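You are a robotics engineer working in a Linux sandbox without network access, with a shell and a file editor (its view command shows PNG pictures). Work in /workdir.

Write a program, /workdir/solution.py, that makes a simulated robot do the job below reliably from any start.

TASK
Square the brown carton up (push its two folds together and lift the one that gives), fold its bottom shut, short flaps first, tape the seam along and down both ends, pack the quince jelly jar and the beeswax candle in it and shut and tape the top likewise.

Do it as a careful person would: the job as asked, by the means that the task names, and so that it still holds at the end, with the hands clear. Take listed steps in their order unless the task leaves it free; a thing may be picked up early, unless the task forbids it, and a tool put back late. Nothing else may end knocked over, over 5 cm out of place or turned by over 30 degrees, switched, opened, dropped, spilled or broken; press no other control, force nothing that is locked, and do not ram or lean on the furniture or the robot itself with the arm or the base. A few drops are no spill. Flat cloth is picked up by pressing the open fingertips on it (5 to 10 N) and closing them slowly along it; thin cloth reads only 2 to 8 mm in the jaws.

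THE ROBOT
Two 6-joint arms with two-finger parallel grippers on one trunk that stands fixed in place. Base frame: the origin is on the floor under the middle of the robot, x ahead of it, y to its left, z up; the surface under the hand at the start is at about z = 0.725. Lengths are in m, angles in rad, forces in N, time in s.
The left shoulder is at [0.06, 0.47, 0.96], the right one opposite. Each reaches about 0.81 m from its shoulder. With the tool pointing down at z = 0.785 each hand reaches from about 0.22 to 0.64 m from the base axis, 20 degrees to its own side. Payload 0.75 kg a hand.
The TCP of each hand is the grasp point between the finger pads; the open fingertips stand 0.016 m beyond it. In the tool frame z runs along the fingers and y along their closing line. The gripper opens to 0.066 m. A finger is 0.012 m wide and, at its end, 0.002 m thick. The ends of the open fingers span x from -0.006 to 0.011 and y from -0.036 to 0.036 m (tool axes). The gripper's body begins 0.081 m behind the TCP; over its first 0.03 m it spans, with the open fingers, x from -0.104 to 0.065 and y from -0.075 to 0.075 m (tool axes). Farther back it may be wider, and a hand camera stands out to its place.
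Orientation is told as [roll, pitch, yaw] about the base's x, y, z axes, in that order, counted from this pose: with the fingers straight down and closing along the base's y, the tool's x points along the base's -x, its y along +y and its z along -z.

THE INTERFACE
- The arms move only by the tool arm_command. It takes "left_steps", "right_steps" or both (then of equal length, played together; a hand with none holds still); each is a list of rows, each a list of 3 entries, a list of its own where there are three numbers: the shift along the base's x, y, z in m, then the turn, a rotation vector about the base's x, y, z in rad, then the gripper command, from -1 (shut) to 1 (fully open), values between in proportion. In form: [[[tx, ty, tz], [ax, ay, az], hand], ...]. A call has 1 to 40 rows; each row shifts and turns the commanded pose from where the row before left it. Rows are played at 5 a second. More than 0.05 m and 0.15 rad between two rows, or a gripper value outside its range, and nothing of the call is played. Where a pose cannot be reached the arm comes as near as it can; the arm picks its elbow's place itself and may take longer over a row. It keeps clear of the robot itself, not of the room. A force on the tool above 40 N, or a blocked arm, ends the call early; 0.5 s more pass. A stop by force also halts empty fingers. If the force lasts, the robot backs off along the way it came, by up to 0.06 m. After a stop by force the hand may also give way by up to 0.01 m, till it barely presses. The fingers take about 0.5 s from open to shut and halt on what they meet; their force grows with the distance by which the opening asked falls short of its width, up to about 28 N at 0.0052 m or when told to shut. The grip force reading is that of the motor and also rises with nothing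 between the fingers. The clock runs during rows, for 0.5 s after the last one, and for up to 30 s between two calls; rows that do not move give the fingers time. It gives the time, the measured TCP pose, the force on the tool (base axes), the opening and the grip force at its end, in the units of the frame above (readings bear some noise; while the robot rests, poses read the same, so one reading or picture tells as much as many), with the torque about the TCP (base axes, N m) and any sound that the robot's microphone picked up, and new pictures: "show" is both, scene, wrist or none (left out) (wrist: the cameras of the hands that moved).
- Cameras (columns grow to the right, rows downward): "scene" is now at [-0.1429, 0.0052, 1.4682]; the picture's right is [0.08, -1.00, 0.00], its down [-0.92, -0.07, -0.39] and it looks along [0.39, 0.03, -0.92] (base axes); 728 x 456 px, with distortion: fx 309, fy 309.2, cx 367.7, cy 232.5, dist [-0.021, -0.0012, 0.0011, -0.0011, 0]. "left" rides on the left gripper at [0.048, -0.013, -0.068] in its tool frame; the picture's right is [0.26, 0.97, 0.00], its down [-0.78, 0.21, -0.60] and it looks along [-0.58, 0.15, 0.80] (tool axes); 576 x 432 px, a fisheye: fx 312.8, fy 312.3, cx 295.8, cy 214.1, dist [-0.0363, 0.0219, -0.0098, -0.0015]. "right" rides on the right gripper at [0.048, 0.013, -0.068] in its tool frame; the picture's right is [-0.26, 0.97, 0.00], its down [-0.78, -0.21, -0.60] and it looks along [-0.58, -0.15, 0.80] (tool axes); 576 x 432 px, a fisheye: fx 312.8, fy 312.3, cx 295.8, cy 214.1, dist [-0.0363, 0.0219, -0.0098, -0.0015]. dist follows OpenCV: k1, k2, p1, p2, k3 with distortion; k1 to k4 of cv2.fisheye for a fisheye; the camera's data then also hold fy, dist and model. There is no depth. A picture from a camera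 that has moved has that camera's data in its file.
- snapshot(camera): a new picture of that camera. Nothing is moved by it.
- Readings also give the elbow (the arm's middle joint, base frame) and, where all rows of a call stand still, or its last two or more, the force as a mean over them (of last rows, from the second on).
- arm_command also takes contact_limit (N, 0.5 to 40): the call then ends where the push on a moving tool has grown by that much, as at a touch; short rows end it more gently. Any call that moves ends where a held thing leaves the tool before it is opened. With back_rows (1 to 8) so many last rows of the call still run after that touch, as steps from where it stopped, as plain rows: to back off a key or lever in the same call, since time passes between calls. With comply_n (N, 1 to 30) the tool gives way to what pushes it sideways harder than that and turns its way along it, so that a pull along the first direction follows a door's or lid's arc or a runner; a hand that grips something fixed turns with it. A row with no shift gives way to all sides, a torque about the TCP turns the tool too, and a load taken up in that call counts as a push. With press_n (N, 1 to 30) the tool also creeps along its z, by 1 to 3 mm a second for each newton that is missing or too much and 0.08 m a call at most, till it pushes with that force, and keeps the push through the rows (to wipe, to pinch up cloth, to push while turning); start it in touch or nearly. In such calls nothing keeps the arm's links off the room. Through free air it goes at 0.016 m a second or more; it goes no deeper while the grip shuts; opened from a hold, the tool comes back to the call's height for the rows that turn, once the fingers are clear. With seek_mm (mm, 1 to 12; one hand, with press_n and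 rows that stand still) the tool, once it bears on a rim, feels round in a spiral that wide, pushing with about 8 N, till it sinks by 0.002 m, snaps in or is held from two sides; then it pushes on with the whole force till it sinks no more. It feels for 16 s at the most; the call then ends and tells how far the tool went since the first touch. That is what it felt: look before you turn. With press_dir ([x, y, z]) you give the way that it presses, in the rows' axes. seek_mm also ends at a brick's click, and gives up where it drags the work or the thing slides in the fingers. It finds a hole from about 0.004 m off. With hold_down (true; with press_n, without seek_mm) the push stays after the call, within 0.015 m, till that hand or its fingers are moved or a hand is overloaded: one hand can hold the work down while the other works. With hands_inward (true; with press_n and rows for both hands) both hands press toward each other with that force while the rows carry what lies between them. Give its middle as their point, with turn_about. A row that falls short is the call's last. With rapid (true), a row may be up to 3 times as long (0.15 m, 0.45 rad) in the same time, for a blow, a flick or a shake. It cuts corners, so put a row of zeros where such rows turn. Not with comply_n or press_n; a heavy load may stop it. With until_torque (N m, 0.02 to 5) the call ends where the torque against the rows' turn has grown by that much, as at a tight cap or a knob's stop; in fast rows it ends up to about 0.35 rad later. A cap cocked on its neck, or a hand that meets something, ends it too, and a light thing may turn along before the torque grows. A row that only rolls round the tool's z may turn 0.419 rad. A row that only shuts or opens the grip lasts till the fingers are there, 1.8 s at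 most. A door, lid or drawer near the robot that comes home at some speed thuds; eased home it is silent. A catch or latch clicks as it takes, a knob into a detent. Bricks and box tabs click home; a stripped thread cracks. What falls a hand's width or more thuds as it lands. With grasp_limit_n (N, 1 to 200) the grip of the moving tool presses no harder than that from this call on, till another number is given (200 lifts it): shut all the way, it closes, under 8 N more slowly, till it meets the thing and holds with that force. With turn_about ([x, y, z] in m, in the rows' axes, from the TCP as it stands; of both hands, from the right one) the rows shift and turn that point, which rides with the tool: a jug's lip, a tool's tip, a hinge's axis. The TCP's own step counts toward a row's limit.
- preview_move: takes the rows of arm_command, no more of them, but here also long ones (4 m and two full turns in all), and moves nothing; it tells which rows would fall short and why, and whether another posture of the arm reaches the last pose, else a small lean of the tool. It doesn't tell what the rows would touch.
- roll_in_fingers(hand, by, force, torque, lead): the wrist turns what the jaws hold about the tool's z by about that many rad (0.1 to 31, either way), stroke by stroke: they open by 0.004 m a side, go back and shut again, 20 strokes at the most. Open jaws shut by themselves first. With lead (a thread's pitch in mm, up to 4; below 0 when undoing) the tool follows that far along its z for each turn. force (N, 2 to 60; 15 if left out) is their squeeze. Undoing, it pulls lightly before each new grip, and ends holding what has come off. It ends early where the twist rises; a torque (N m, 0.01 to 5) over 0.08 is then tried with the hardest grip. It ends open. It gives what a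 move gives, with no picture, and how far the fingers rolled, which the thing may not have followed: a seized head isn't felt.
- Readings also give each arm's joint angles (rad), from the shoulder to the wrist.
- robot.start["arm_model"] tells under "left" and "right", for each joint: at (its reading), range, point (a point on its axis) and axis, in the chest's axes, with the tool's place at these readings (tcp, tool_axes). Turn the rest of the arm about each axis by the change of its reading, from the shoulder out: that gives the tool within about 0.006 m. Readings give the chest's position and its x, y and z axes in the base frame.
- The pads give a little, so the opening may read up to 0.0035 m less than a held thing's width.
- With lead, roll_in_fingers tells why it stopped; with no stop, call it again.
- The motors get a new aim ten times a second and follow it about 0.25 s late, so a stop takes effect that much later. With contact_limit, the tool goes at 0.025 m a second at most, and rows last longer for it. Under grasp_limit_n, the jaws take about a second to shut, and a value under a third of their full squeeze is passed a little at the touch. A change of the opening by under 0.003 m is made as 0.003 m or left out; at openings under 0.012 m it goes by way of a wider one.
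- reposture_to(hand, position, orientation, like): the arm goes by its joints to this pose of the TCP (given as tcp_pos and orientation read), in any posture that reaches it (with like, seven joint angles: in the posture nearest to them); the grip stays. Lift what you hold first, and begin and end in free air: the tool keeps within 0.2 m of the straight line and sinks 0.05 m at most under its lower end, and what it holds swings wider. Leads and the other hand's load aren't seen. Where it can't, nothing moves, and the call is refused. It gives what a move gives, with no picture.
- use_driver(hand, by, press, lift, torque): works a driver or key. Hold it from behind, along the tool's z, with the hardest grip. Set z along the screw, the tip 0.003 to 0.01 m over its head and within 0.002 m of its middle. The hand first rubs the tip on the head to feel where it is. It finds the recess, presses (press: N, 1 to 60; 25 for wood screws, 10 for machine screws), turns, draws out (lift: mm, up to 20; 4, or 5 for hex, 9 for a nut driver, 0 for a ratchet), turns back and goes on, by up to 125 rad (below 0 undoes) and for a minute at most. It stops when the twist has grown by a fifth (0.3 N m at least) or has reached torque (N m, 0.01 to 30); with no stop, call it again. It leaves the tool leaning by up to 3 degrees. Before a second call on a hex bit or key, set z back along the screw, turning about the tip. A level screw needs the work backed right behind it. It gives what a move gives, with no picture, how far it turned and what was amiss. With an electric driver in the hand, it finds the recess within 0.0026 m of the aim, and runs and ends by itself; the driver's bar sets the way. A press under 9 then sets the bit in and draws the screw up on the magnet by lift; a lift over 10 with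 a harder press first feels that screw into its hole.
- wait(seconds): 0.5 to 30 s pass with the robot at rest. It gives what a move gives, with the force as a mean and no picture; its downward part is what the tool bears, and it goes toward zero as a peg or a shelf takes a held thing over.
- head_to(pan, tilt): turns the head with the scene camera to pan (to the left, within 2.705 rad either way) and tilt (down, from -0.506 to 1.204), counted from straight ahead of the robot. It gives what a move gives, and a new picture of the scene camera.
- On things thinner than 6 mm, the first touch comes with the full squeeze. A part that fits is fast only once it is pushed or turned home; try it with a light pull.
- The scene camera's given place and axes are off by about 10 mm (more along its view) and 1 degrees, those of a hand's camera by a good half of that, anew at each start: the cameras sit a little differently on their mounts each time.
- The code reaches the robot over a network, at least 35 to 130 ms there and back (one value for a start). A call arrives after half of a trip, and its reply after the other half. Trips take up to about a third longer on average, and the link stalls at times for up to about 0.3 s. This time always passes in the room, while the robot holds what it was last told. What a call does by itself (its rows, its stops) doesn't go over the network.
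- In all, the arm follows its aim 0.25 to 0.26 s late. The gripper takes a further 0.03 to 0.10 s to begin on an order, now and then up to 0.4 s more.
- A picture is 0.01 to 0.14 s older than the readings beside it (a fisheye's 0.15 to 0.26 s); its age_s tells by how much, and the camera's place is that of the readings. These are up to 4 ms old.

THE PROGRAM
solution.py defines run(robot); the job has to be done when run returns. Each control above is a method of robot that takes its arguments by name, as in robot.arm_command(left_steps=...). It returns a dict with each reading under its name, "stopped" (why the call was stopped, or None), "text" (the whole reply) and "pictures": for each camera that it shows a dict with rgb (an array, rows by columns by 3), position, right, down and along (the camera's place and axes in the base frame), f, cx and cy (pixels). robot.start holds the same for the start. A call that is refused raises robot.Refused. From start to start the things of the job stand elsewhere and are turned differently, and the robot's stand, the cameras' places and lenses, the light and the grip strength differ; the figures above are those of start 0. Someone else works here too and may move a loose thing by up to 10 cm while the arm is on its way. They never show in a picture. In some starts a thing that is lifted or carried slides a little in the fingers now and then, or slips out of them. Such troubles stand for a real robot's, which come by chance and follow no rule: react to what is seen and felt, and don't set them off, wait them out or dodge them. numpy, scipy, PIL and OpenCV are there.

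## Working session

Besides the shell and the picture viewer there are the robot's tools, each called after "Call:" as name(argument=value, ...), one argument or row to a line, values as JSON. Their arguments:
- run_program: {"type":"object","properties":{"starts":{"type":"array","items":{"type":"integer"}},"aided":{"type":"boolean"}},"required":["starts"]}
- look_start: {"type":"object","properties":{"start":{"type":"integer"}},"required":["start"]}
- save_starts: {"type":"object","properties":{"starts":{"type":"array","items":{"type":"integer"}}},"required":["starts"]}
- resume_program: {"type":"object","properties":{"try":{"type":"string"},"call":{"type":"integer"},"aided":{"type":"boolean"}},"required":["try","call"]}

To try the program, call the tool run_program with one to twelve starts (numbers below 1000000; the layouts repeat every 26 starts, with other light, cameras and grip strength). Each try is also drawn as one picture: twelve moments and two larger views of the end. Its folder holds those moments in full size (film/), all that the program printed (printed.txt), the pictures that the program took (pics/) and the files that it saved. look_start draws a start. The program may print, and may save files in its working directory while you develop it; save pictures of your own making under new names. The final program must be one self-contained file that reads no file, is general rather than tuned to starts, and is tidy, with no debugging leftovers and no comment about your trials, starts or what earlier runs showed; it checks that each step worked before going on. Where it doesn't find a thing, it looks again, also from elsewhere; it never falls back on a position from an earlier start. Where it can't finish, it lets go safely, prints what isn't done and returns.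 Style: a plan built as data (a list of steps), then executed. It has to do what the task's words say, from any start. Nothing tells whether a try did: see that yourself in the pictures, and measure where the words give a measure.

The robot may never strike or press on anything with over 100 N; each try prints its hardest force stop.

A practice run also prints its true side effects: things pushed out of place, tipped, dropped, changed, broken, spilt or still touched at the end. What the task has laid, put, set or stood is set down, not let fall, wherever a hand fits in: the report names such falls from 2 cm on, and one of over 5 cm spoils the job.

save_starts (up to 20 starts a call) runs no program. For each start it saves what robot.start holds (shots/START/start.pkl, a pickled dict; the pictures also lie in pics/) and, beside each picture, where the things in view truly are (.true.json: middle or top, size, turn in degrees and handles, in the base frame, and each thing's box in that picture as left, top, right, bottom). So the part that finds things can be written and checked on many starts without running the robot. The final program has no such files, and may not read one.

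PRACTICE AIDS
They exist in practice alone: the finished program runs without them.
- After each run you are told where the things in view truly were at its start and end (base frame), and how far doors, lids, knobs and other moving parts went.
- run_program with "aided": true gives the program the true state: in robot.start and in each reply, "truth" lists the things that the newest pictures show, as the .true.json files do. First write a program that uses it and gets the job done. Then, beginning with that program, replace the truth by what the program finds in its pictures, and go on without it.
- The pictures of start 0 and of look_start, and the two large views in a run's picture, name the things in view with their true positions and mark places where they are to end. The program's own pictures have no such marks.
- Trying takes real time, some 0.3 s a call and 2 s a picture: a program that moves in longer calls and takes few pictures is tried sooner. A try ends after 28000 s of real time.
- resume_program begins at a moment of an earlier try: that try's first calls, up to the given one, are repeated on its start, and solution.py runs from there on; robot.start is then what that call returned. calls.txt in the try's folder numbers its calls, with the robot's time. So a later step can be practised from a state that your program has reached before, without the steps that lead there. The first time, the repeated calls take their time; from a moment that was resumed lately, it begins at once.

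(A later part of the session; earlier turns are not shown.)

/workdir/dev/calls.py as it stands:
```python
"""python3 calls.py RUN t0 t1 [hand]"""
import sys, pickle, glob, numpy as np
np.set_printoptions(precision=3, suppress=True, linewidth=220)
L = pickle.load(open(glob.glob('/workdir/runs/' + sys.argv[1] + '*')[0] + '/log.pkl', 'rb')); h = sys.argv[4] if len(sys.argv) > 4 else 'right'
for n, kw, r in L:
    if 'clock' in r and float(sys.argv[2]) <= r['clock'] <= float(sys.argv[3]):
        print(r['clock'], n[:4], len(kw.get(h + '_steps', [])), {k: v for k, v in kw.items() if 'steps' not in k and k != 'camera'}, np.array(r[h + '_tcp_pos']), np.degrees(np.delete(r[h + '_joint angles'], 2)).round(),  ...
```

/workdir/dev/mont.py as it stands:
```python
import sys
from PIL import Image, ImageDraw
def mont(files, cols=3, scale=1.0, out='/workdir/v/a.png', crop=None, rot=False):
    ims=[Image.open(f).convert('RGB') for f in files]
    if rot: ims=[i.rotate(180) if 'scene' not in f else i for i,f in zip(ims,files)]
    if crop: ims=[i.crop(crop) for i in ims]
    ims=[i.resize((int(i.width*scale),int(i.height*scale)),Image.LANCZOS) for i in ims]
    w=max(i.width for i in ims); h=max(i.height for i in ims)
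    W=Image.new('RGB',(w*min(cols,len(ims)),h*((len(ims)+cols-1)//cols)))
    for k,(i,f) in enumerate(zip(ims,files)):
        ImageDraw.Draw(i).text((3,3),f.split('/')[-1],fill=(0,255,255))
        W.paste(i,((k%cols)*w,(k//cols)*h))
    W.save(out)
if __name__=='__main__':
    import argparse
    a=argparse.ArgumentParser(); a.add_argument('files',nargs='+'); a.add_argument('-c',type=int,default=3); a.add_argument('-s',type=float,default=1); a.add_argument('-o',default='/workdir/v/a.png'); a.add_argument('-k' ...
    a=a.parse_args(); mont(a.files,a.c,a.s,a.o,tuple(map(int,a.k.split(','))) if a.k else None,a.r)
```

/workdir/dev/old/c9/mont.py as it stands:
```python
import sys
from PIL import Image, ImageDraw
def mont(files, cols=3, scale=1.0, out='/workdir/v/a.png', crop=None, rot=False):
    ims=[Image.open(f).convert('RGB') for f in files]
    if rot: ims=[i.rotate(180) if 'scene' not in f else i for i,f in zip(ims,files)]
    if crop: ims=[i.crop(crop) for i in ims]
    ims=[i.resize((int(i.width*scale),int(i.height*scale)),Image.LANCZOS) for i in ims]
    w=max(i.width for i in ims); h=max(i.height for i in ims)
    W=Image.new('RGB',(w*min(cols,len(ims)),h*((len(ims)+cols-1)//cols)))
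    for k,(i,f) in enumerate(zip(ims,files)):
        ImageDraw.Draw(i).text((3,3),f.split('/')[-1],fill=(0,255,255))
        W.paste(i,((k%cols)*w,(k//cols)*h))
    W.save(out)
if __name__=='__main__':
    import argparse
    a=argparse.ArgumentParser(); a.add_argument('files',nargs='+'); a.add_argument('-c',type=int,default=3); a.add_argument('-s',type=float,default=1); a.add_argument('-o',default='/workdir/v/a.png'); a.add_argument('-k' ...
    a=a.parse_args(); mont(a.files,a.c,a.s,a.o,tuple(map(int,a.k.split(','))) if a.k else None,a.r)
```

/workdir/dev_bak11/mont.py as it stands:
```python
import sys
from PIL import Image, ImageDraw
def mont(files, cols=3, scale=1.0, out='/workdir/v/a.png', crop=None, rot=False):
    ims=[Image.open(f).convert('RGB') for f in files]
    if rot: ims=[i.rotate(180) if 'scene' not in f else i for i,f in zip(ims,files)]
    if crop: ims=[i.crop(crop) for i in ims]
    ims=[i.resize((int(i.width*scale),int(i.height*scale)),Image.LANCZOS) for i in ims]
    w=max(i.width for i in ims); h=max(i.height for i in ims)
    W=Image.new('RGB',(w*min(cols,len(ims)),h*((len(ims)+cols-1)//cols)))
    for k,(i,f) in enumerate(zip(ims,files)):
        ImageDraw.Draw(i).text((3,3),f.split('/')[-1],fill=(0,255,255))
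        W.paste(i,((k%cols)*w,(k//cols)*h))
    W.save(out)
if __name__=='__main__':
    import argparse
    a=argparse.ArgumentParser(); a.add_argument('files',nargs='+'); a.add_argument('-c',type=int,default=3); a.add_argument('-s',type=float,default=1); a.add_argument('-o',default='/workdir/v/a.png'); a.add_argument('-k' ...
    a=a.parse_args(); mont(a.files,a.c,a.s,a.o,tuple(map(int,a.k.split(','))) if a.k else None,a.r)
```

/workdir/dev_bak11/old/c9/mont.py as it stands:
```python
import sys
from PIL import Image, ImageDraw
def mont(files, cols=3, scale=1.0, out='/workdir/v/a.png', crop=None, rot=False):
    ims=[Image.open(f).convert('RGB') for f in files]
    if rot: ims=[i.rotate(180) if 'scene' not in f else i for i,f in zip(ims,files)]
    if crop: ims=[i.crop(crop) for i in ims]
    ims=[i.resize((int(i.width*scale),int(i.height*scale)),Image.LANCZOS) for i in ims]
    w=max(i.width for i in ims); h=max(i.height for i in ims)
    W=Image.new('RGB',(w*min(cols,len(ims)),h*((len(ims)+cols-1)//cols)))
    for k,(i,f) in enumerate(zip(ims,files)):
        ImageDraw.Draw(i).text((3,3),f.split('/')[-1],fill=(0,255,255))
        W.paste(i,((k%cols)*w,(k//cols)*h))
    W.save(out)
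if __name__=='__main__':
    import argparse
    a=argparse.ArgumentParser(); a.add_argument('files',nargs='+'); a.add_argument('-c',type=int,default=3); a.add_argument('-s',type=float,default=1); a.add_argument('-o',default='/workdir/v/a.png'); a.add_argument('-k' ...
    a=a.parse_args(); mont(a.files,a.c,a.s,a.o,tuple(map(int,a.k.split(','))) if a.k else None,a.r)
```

View /workdir/v/a.png

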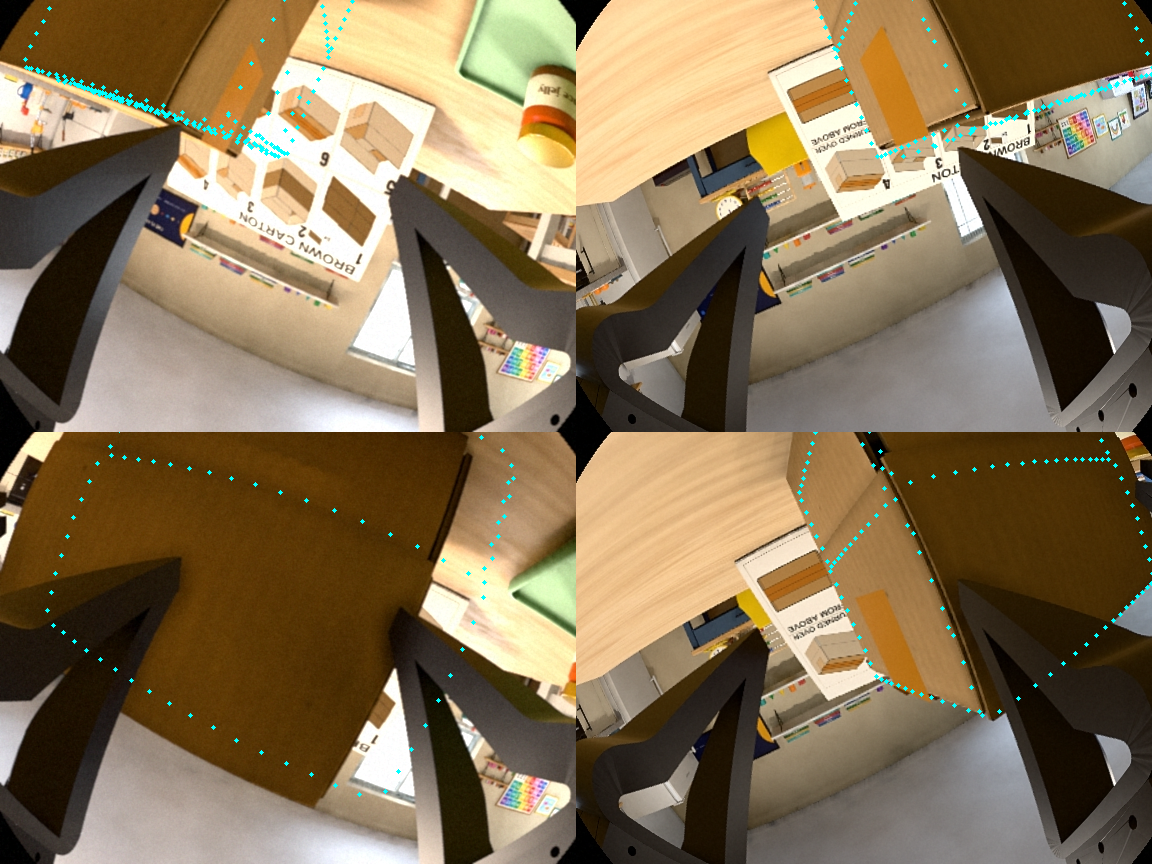

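```bash
cd /workdir/dev; ls ../runs/087_start4/pics | grep png | tr '\n' ' '; echo; ls ../runs/087_start21/pics | grep png | tr '\n' ' '; cat logwrap.py
```

```text
000_left.png 000_right.png 000_scene.png 005_scene.png 006_scene.png 007_scene.png 008_scene.png 009_scene.png 011_scene.png 014_scene.png 026_scene.png 027_scene.png 029_scene.png 051_scene.png 052_scene.png 054_scene.png 067_scene.png 068_scene.png 070_scene.png 089_scene.png 097_scene.png 100_scene.png 107_scene.png 109_scene.png 126_scene.png 129_scene.png 142_scene.png 145_scene.png 170_scene.png 173_scene.png 179_scene.png 181_scene.png 183_scene.png 196_scene.png 199_scene.png 204_scene.png 212_scene.png 221_scene.png 226_scene.png 243_scene.png 247_scene.png 274_scene.png 281_scene.png 293_scene.png 300_scene.png 315_scene.png 322_scene.png 339_scene.png 345_scene.png 361_scene.png 367_scene.png 382_scene.png 387_scene.png 401_scene.png 407_scene.png 419_scene.png 423_scene.png 433_scene.png 435_scene.png 437_scene.png 439_scene.png 441_scene.png 443_scene.png 445_scene.png 447_scene.png 449_scene.png 451_scene.png 453_scene.png 
000_left.png 000_right.png 000_scene.png 005_scene.png 006_scene.png 007_scene.png 008_scene.png 009_scene.png 011_scene.png 013_scene.png 025_scene.png 026_scene.png 028_scene.png 041_scene.png 042_scene.png 044_scene.png 066_scene.png 075_scene.png 079_scene.png 082_scene.png 104_scene.png 107_scene.png 121_scene.png 124_scene.png 157_scene.png 160_scene.png 166_scene.png 168_scene.png 170_scene.png 181_scene.png 184_scene.png 189_scene.png 197_scene.png 209_scene.png 216_scene.png 230_scene.png 238_scene.png 248_scene.png 255_scene.png 264_scene.png 271_scene.png 282_scene.png 288_scene.png 303_scene.png 308_scene.png 325_scene.png 329_scene.png 340_scene.png 344_scene.png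 355_scene.png 358_scene.png 363_scene.png 365_scene.png 367_scene.png 381_scene.png 382_scene.png 384_scene.png 394_scene.png 397_scene.png 402_scene.png 407_scene.png 420_scene.png 427_scene.png 440_scene.png 446_scene.png 461_scene.png 466_scene.png 483_scene.png 487_scene.png 498_scene.png 504_scene.png 507_scene.png 513_scene.png 515_scene.png 517_scene.png 536_scene.png 537_scene.png 539_scene.png 548_scene.png 551_scene.png 556_scene.png 564_scene.png 573_scene.png 578_scene.png 592_scene.png 597_scene.png 627_scene.png 633_scene.png 647_scene.png 653_scene.png 668_scene.png 674_scene.png 690_scene.png 696_scene.png 708_scene.png 714_scene.png 730_scene.png 738_scene.png 756_scene.png 763_scene.png 770_scene.png 776_scene.png 779_scene.png 783_scene.png 786_scene.png 791_scene.png 792_scene.png 796_scene.png 799_scene.png 803_scene.png 805_scene.png 806_scene.png 807_scene.png 808_scene.png 809_scene.png 813_scene.png 816_scene.png 821_scene.png 823_scene.png 824_scene.png 825_scene.png 826_scene.png 827_scene.png 

import pickle as _pk
_run = run
class _Log:
    def __init__(s, r):
        s._r = r; s.start = r.start; s.Refused = r.Refused; s.log = [('start', {}, s._strip(r.start))]
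    def _strip(s, r):
        r = dict(r); r['pictures'] = {c: {k: (v if k != 'rgb' else int(np.asarray(v, np.int64).sum())) for k, v in p.items()} for c, p in (r.get('pictures') or {}).items()}; return r
    def __getattr__(s, n):
        def f(**kw):
            r = getattr(s._r, n)(**kw); s.log.append((n, kw, s._strip(r))); return r
        return f
def run(robot):
    import sys, traceback
    L = _Log(robot); mock = getattr(robot, 'mock', False) is True
    if mock: return _run(L)
    out = sys.stdout; sys.stdout = open('log.txt', 'w', buffering=1); note = ''
    try: _run(L)
    except Exception as e:
        note = 'EXC %r at %s' % (e, ' '.join(f'{f.name}:{f.lineno}' for f in traceback.extract_tb(e.__traceback__)[2:])); print(note)
    finally:
        sys.stdout = out; _pk.dump(L.log, open('log.pkl', 'wb')); _pk.dump(STATES, open('states.pkl', 'wb'))
        print(*[l[:160] for l in open('log.txt').read().split('\n') if l.startswith(('EXC', '>>', 'Not ', 'Done', 'Setback'))][-12:], sep='\n')
```

```bash
cd /workdir/dev; P=../runs/087_start4/pics; python3 mont.py $P/243_scene.png $P/274_scene.png $P/281_scene.png $P/293_scene.png $P/300_scene.png $P/315_scene.png -c 2 -s 2.2 -k 180,110,540,380
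```

```text
(no output)
```

View /workdir/v/a.png

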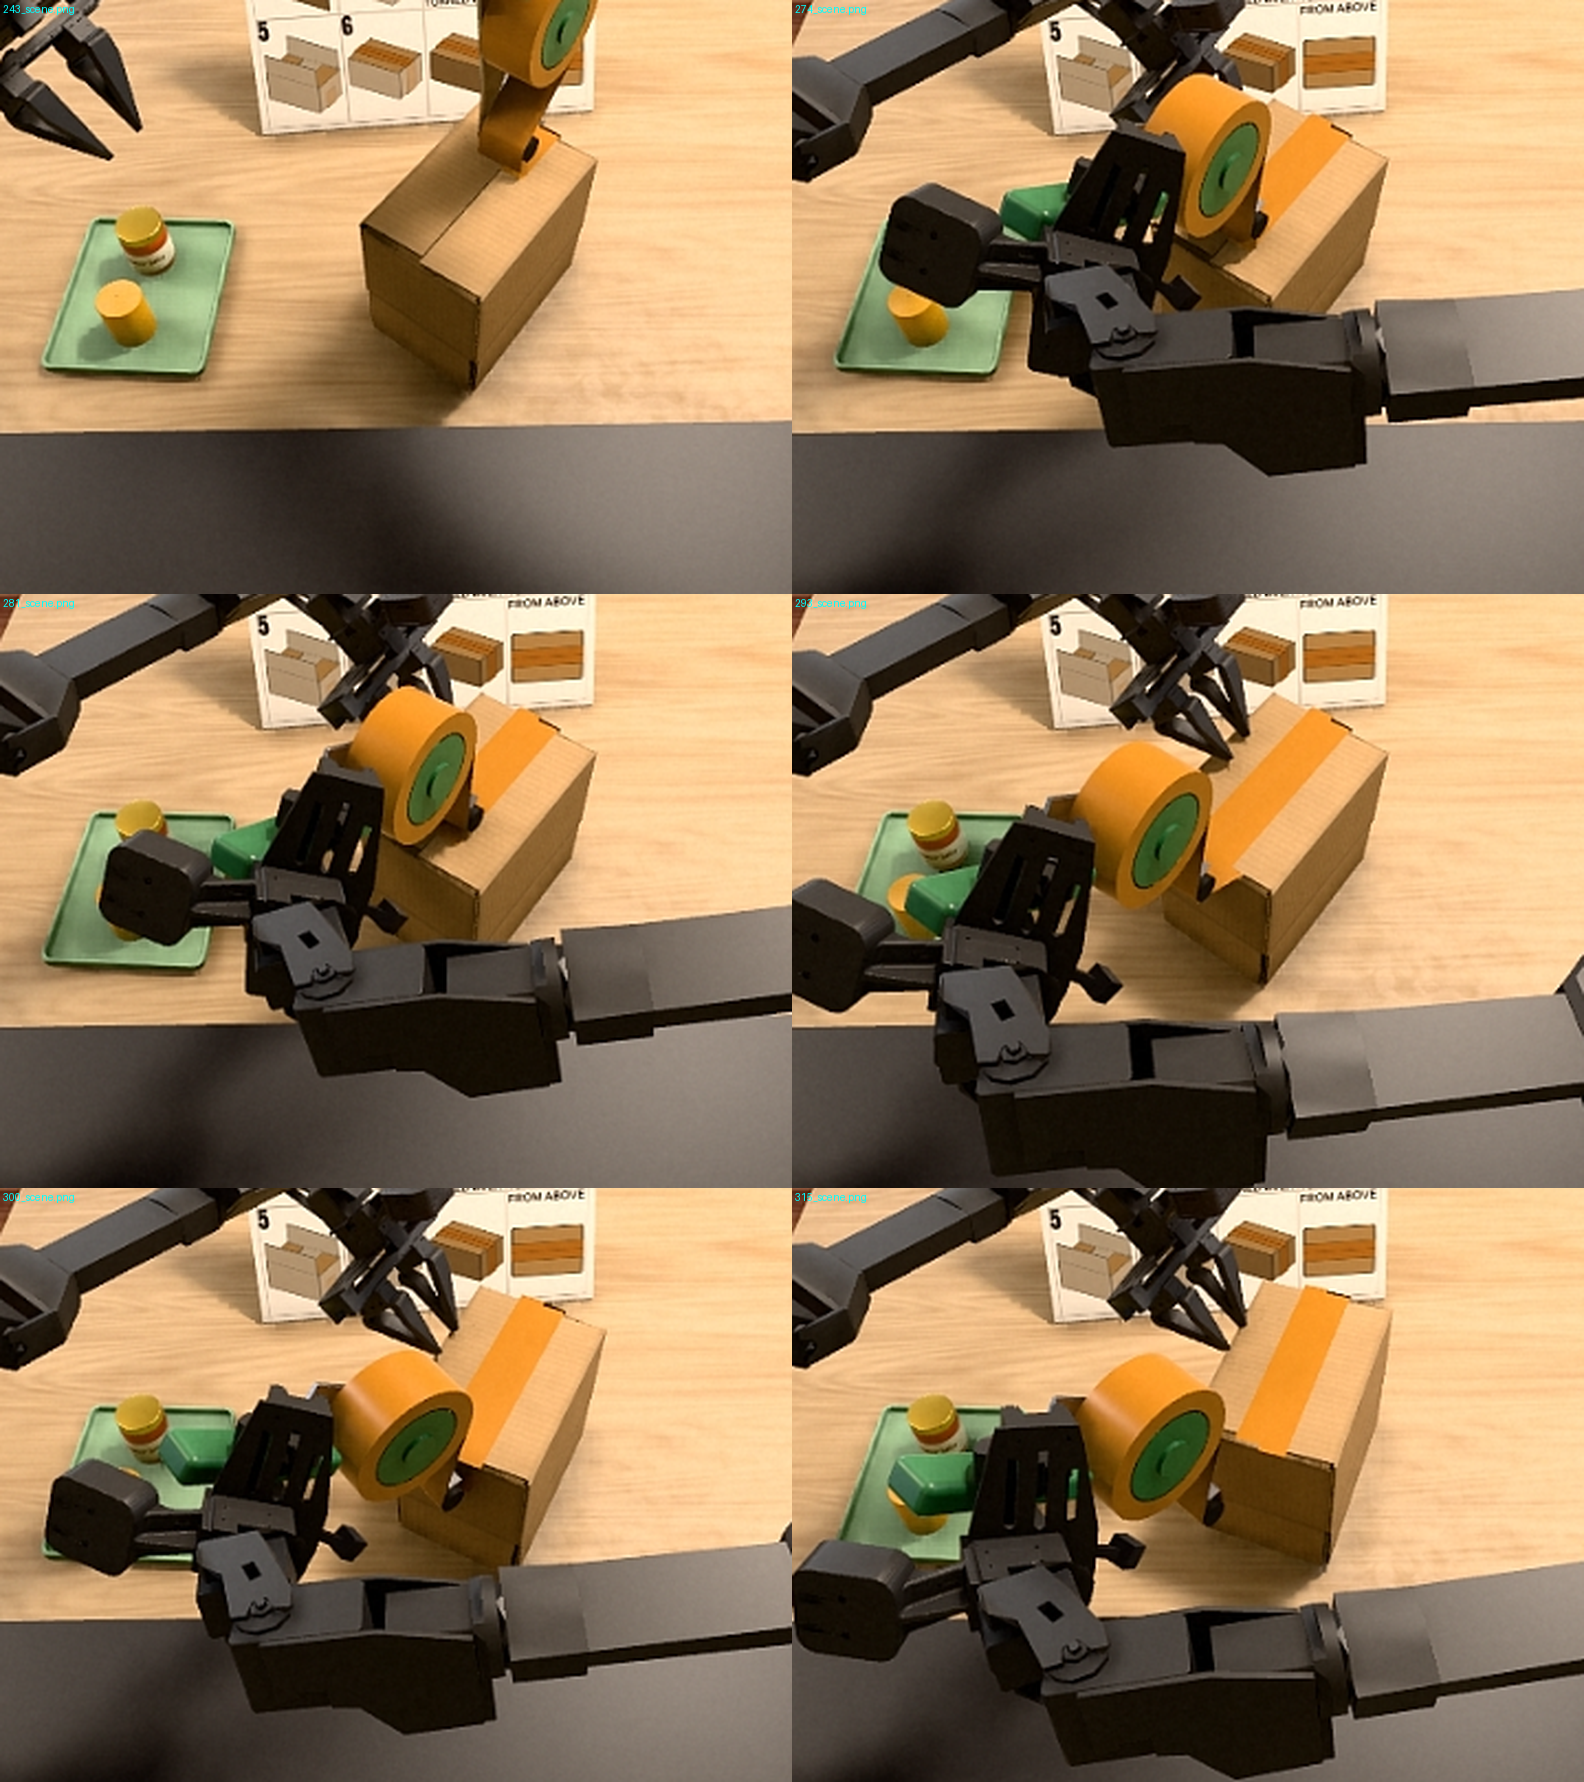

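```bash
cd /workdir/dev; P=../runs/087_start21/pics; python3 mont.py $P/189_scene.png $P/197_scene.png $P/216_scene.png $P/238_scene.png $P/248_scene.png $P/255_scene.png $P/282_scene.png $P/288_scene.png $P/308_scene.png -c 3 -s 2.2 -k 280,30,520,330; python3 calls.py 087_start21 300 345
```

```text
300.6 arm_ 10 {} [ 0.523 -0.252  1.115] [ 14.   4.  88.  39.  51. -43.] F [-3.4, -1.0, -4.6] op 0.0218 20.7  
302.1 wait 0 {'seconds': 0.5} [ 0.523 -0.252  1.115] [ 14.   4.  88.  39.  51. -43.] F [-3.0, -1.0, -5.7] op 0.0218 20.5  
303.7 arm_ 5 {} [ 0.578 -0.19   1.139] [ 20.  21.  58.  29.  61. -25.] F [-3.9, -1.1, -5.2] op 0.0218 20.4  
304.9 arm_ 1 {} [ 0.579 -0.19   1.14 ] [ 20.  21.  58.  29.  61. -25.] F [-4.2, -1.7, -5.1] op 0.0218 20.5  
306.1 arm_ 3 {} [ 0.577 -0.161  1.117] [ 23.  24.  57.  27.  59. -22.] F [-4.7, -2.7, -6.1] op 0.0218 20.7  
307.0 arm_ 1 {} [ 0.579 -0.161  1.11 ] [ 23.  24.  59.  28.  57. -24.] F [5.7, 2.4, -1.6] op 0.0218 20.7  
307.8 arm_ 1 {} [ 0.574 -0.163  1.124] [ 23.  23.  59.  29.  58. -24.] F [5.0, 2.2, -2.5] op 0.0218 20.3  
310.0 arm_ 6 {} [ 0.574 -0.164  1.056] [ 23.  23.  72.  33.  48. -31.] F [1.9, 0.7, -2.8] op 0.0218 20.3  
310.8 arm_ 1 {} [ 0.573 -0.163  1.057] [ 23.  23.  72.  34.  48. -32.] F [1.3, 0.4, -4.7] op 0.0218 20.8  
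311.6 arm_ 1 {} [ 0.575 -0.163  1.058] [ 23.  23.  72.  33.  48. -32.] F [2.8, 1.2, -5.7] op 0.0218 21.0  
312.4 arm_ 1 {} [ 0.575 -0.163  1.059] [ 23.  23.  72.  33.  48. -32.] F [0.9, 1.1, -4.9] op 0.0218 20.9  
314.1 arm_ 5 {} [ 0.555 -0.141  1.065] [ 26.  21.  73.  32.  47. -28.] F [6.5, 0.1, -3.2] op 0.0231 21.5 rip 
315.1 arm_ 2 {} [ 0.553 -0.141  1.066] [ 26.  20.  74.  32.  46. -28.] F [8.2, -0.8, -3.8] op 0.0231 21.3  
316.1 arm_ 2 {} [ 0.548 -0.138  1.066] [ 27.  20.  75.  31.  45. -28.] F [8.5, -0.4, -2.3] op 0.0235 20.5  
318.7 arm_ 8 {} [ 0.557 -0.148  1.076] [ 24.  20.  73.  38.  48. -29.] F [0.1, -5.5, -7.3] op 0.0248 20.9  
319.9 arm_ 3 {} [ 0.558 -0.148  1.083] [ 24.  20.  72.  37.  49. -27.] F [2.0, -2.6, -5.3] op 0.0248 21.1  
320.9 arm_ 2 {} [ 0.558 -0.147  1.085] [ 24.  20.  72.  37.  49. -26.] F [1.6, -4.5, -5.1] op 0.0252 21.2  
321.9 arm_ 2 {} [ 0.553 -0.139  1.087] [ 25.  20.  71.  37.  49. -26.] F [2.4, -4.0, -4.9] op 0.0269 21.3  
323.0 arm_ 2 {} [ 0.551 -0.135  1.087] [ 25.  20.  71.  37.  49. -25.] F [5.0, -5.0, -6.9] op 0.0281 20.7  
324.2 arm_ 3 {} [ 0.55  -0.134  1.095] [ 25.  20.  70.  37.  50. -25.] F [4.8, -5.8, -6.0] op 0.0281 21.1  
325.4 arm_ 3 {} [ 0.55  -0.134  1.102] [ 25.  20.  69.  37.  51. -24.] F [4.7, -5.6, -6.7] op 0.0281 20.8  
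327.9 arm_ 9 {} [ 0.577 -0.171  1.113] [ 21.  22.  64.  36.  55. -25.] F [-3.5, -1.1, -6.1] op 0.0219 20.3  
328.9 arm_ 2 {} [ 0.578 -0.171  1.129] [ 21.  22.  60.  34.  58. -22.] F [-4.1, -2.2, -5.9] op 0.0219 20.7  
329.7 arm_ 1 {} [ 0.574 -0.167  1.141] [ 21.  22.  58.  33.  59. -20.] F [-1.8, -0.2, -5.7] op 0.0219 20.7  
330.5 arm_ 1 {} [ 0.574 -0.165  1.131] [ 22.  22.  60.  34.  58. -22.] F [3.8, 1.5, -2.0] op 0.0219 20.9  
332.7 arm_ 6 {} [ 0.577 -0.166  1.057] [ 23.  21.  75.  37.  44. -28.] F [3.1, 2.4, -4.5] op 0.0219 20.4  
333.5 arm_ 1 {} [ 0.575 -0.164  1.057] [ 23.  21.  75.  36.  45. -27.] F [0.1, 0.1, -4.8] op 0.0219 20.3  
334.4 arm_ 1 {} [ 0.577 -0.163  1.062] [ 23.  21.  74.  36.  45. -27.] F [-1.8, -0.1, -5.0] op 0.0219 20.4  
336.2 arm_ 6 {} [ 0.56  -0.143  1.06 ] [ 26.  21.  76.  35.  43. -25.] F [8.2, -3.4, -4.6] op 0.0252 20.9  
337.2 arm_ 2 {} [ 0.555 -0.138  1.061] [ 27.  20.  77.  35.  42. -24.] F [7.6, -2.1, -3.3] op 0.0262 21.1  
338.2 arm_ 2 {} [ 0.549 -0.132  1.062] [ 28.  19.  78.  34.  41. -24.] F [8.9, -2.0, -3.6] op 0.0274 20.7  
340.8 arm_ 8 {} [ 0.561 -0.147  1.062] [ 25.  19.  80.  39.  37. -21.] F [8.2, -3.4, -4.7] op 0.0281 20.9  
342.0 arm_ 3 {} [ 0.563 -0.147  1.07 ] [ 25.  19.  78.  37.  39. -19.] F [6.2, -3.5, -6.4] op 0.0281 20.8  
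343.0 arm_ 2 {} [ 0.563 -0.146  1.071] [ 25.  19.  78.  37.  39. -19.] F [6.0, -5.2, -4.7] op 0.0281 20.7  
344.0 arm_ 2 {} [ 0.562 -0.144  1.073] [ 26.  19.  78.  38.  39. -19.] F [7.2, -5.6, -4.7] op 0.0298 20.8  
```

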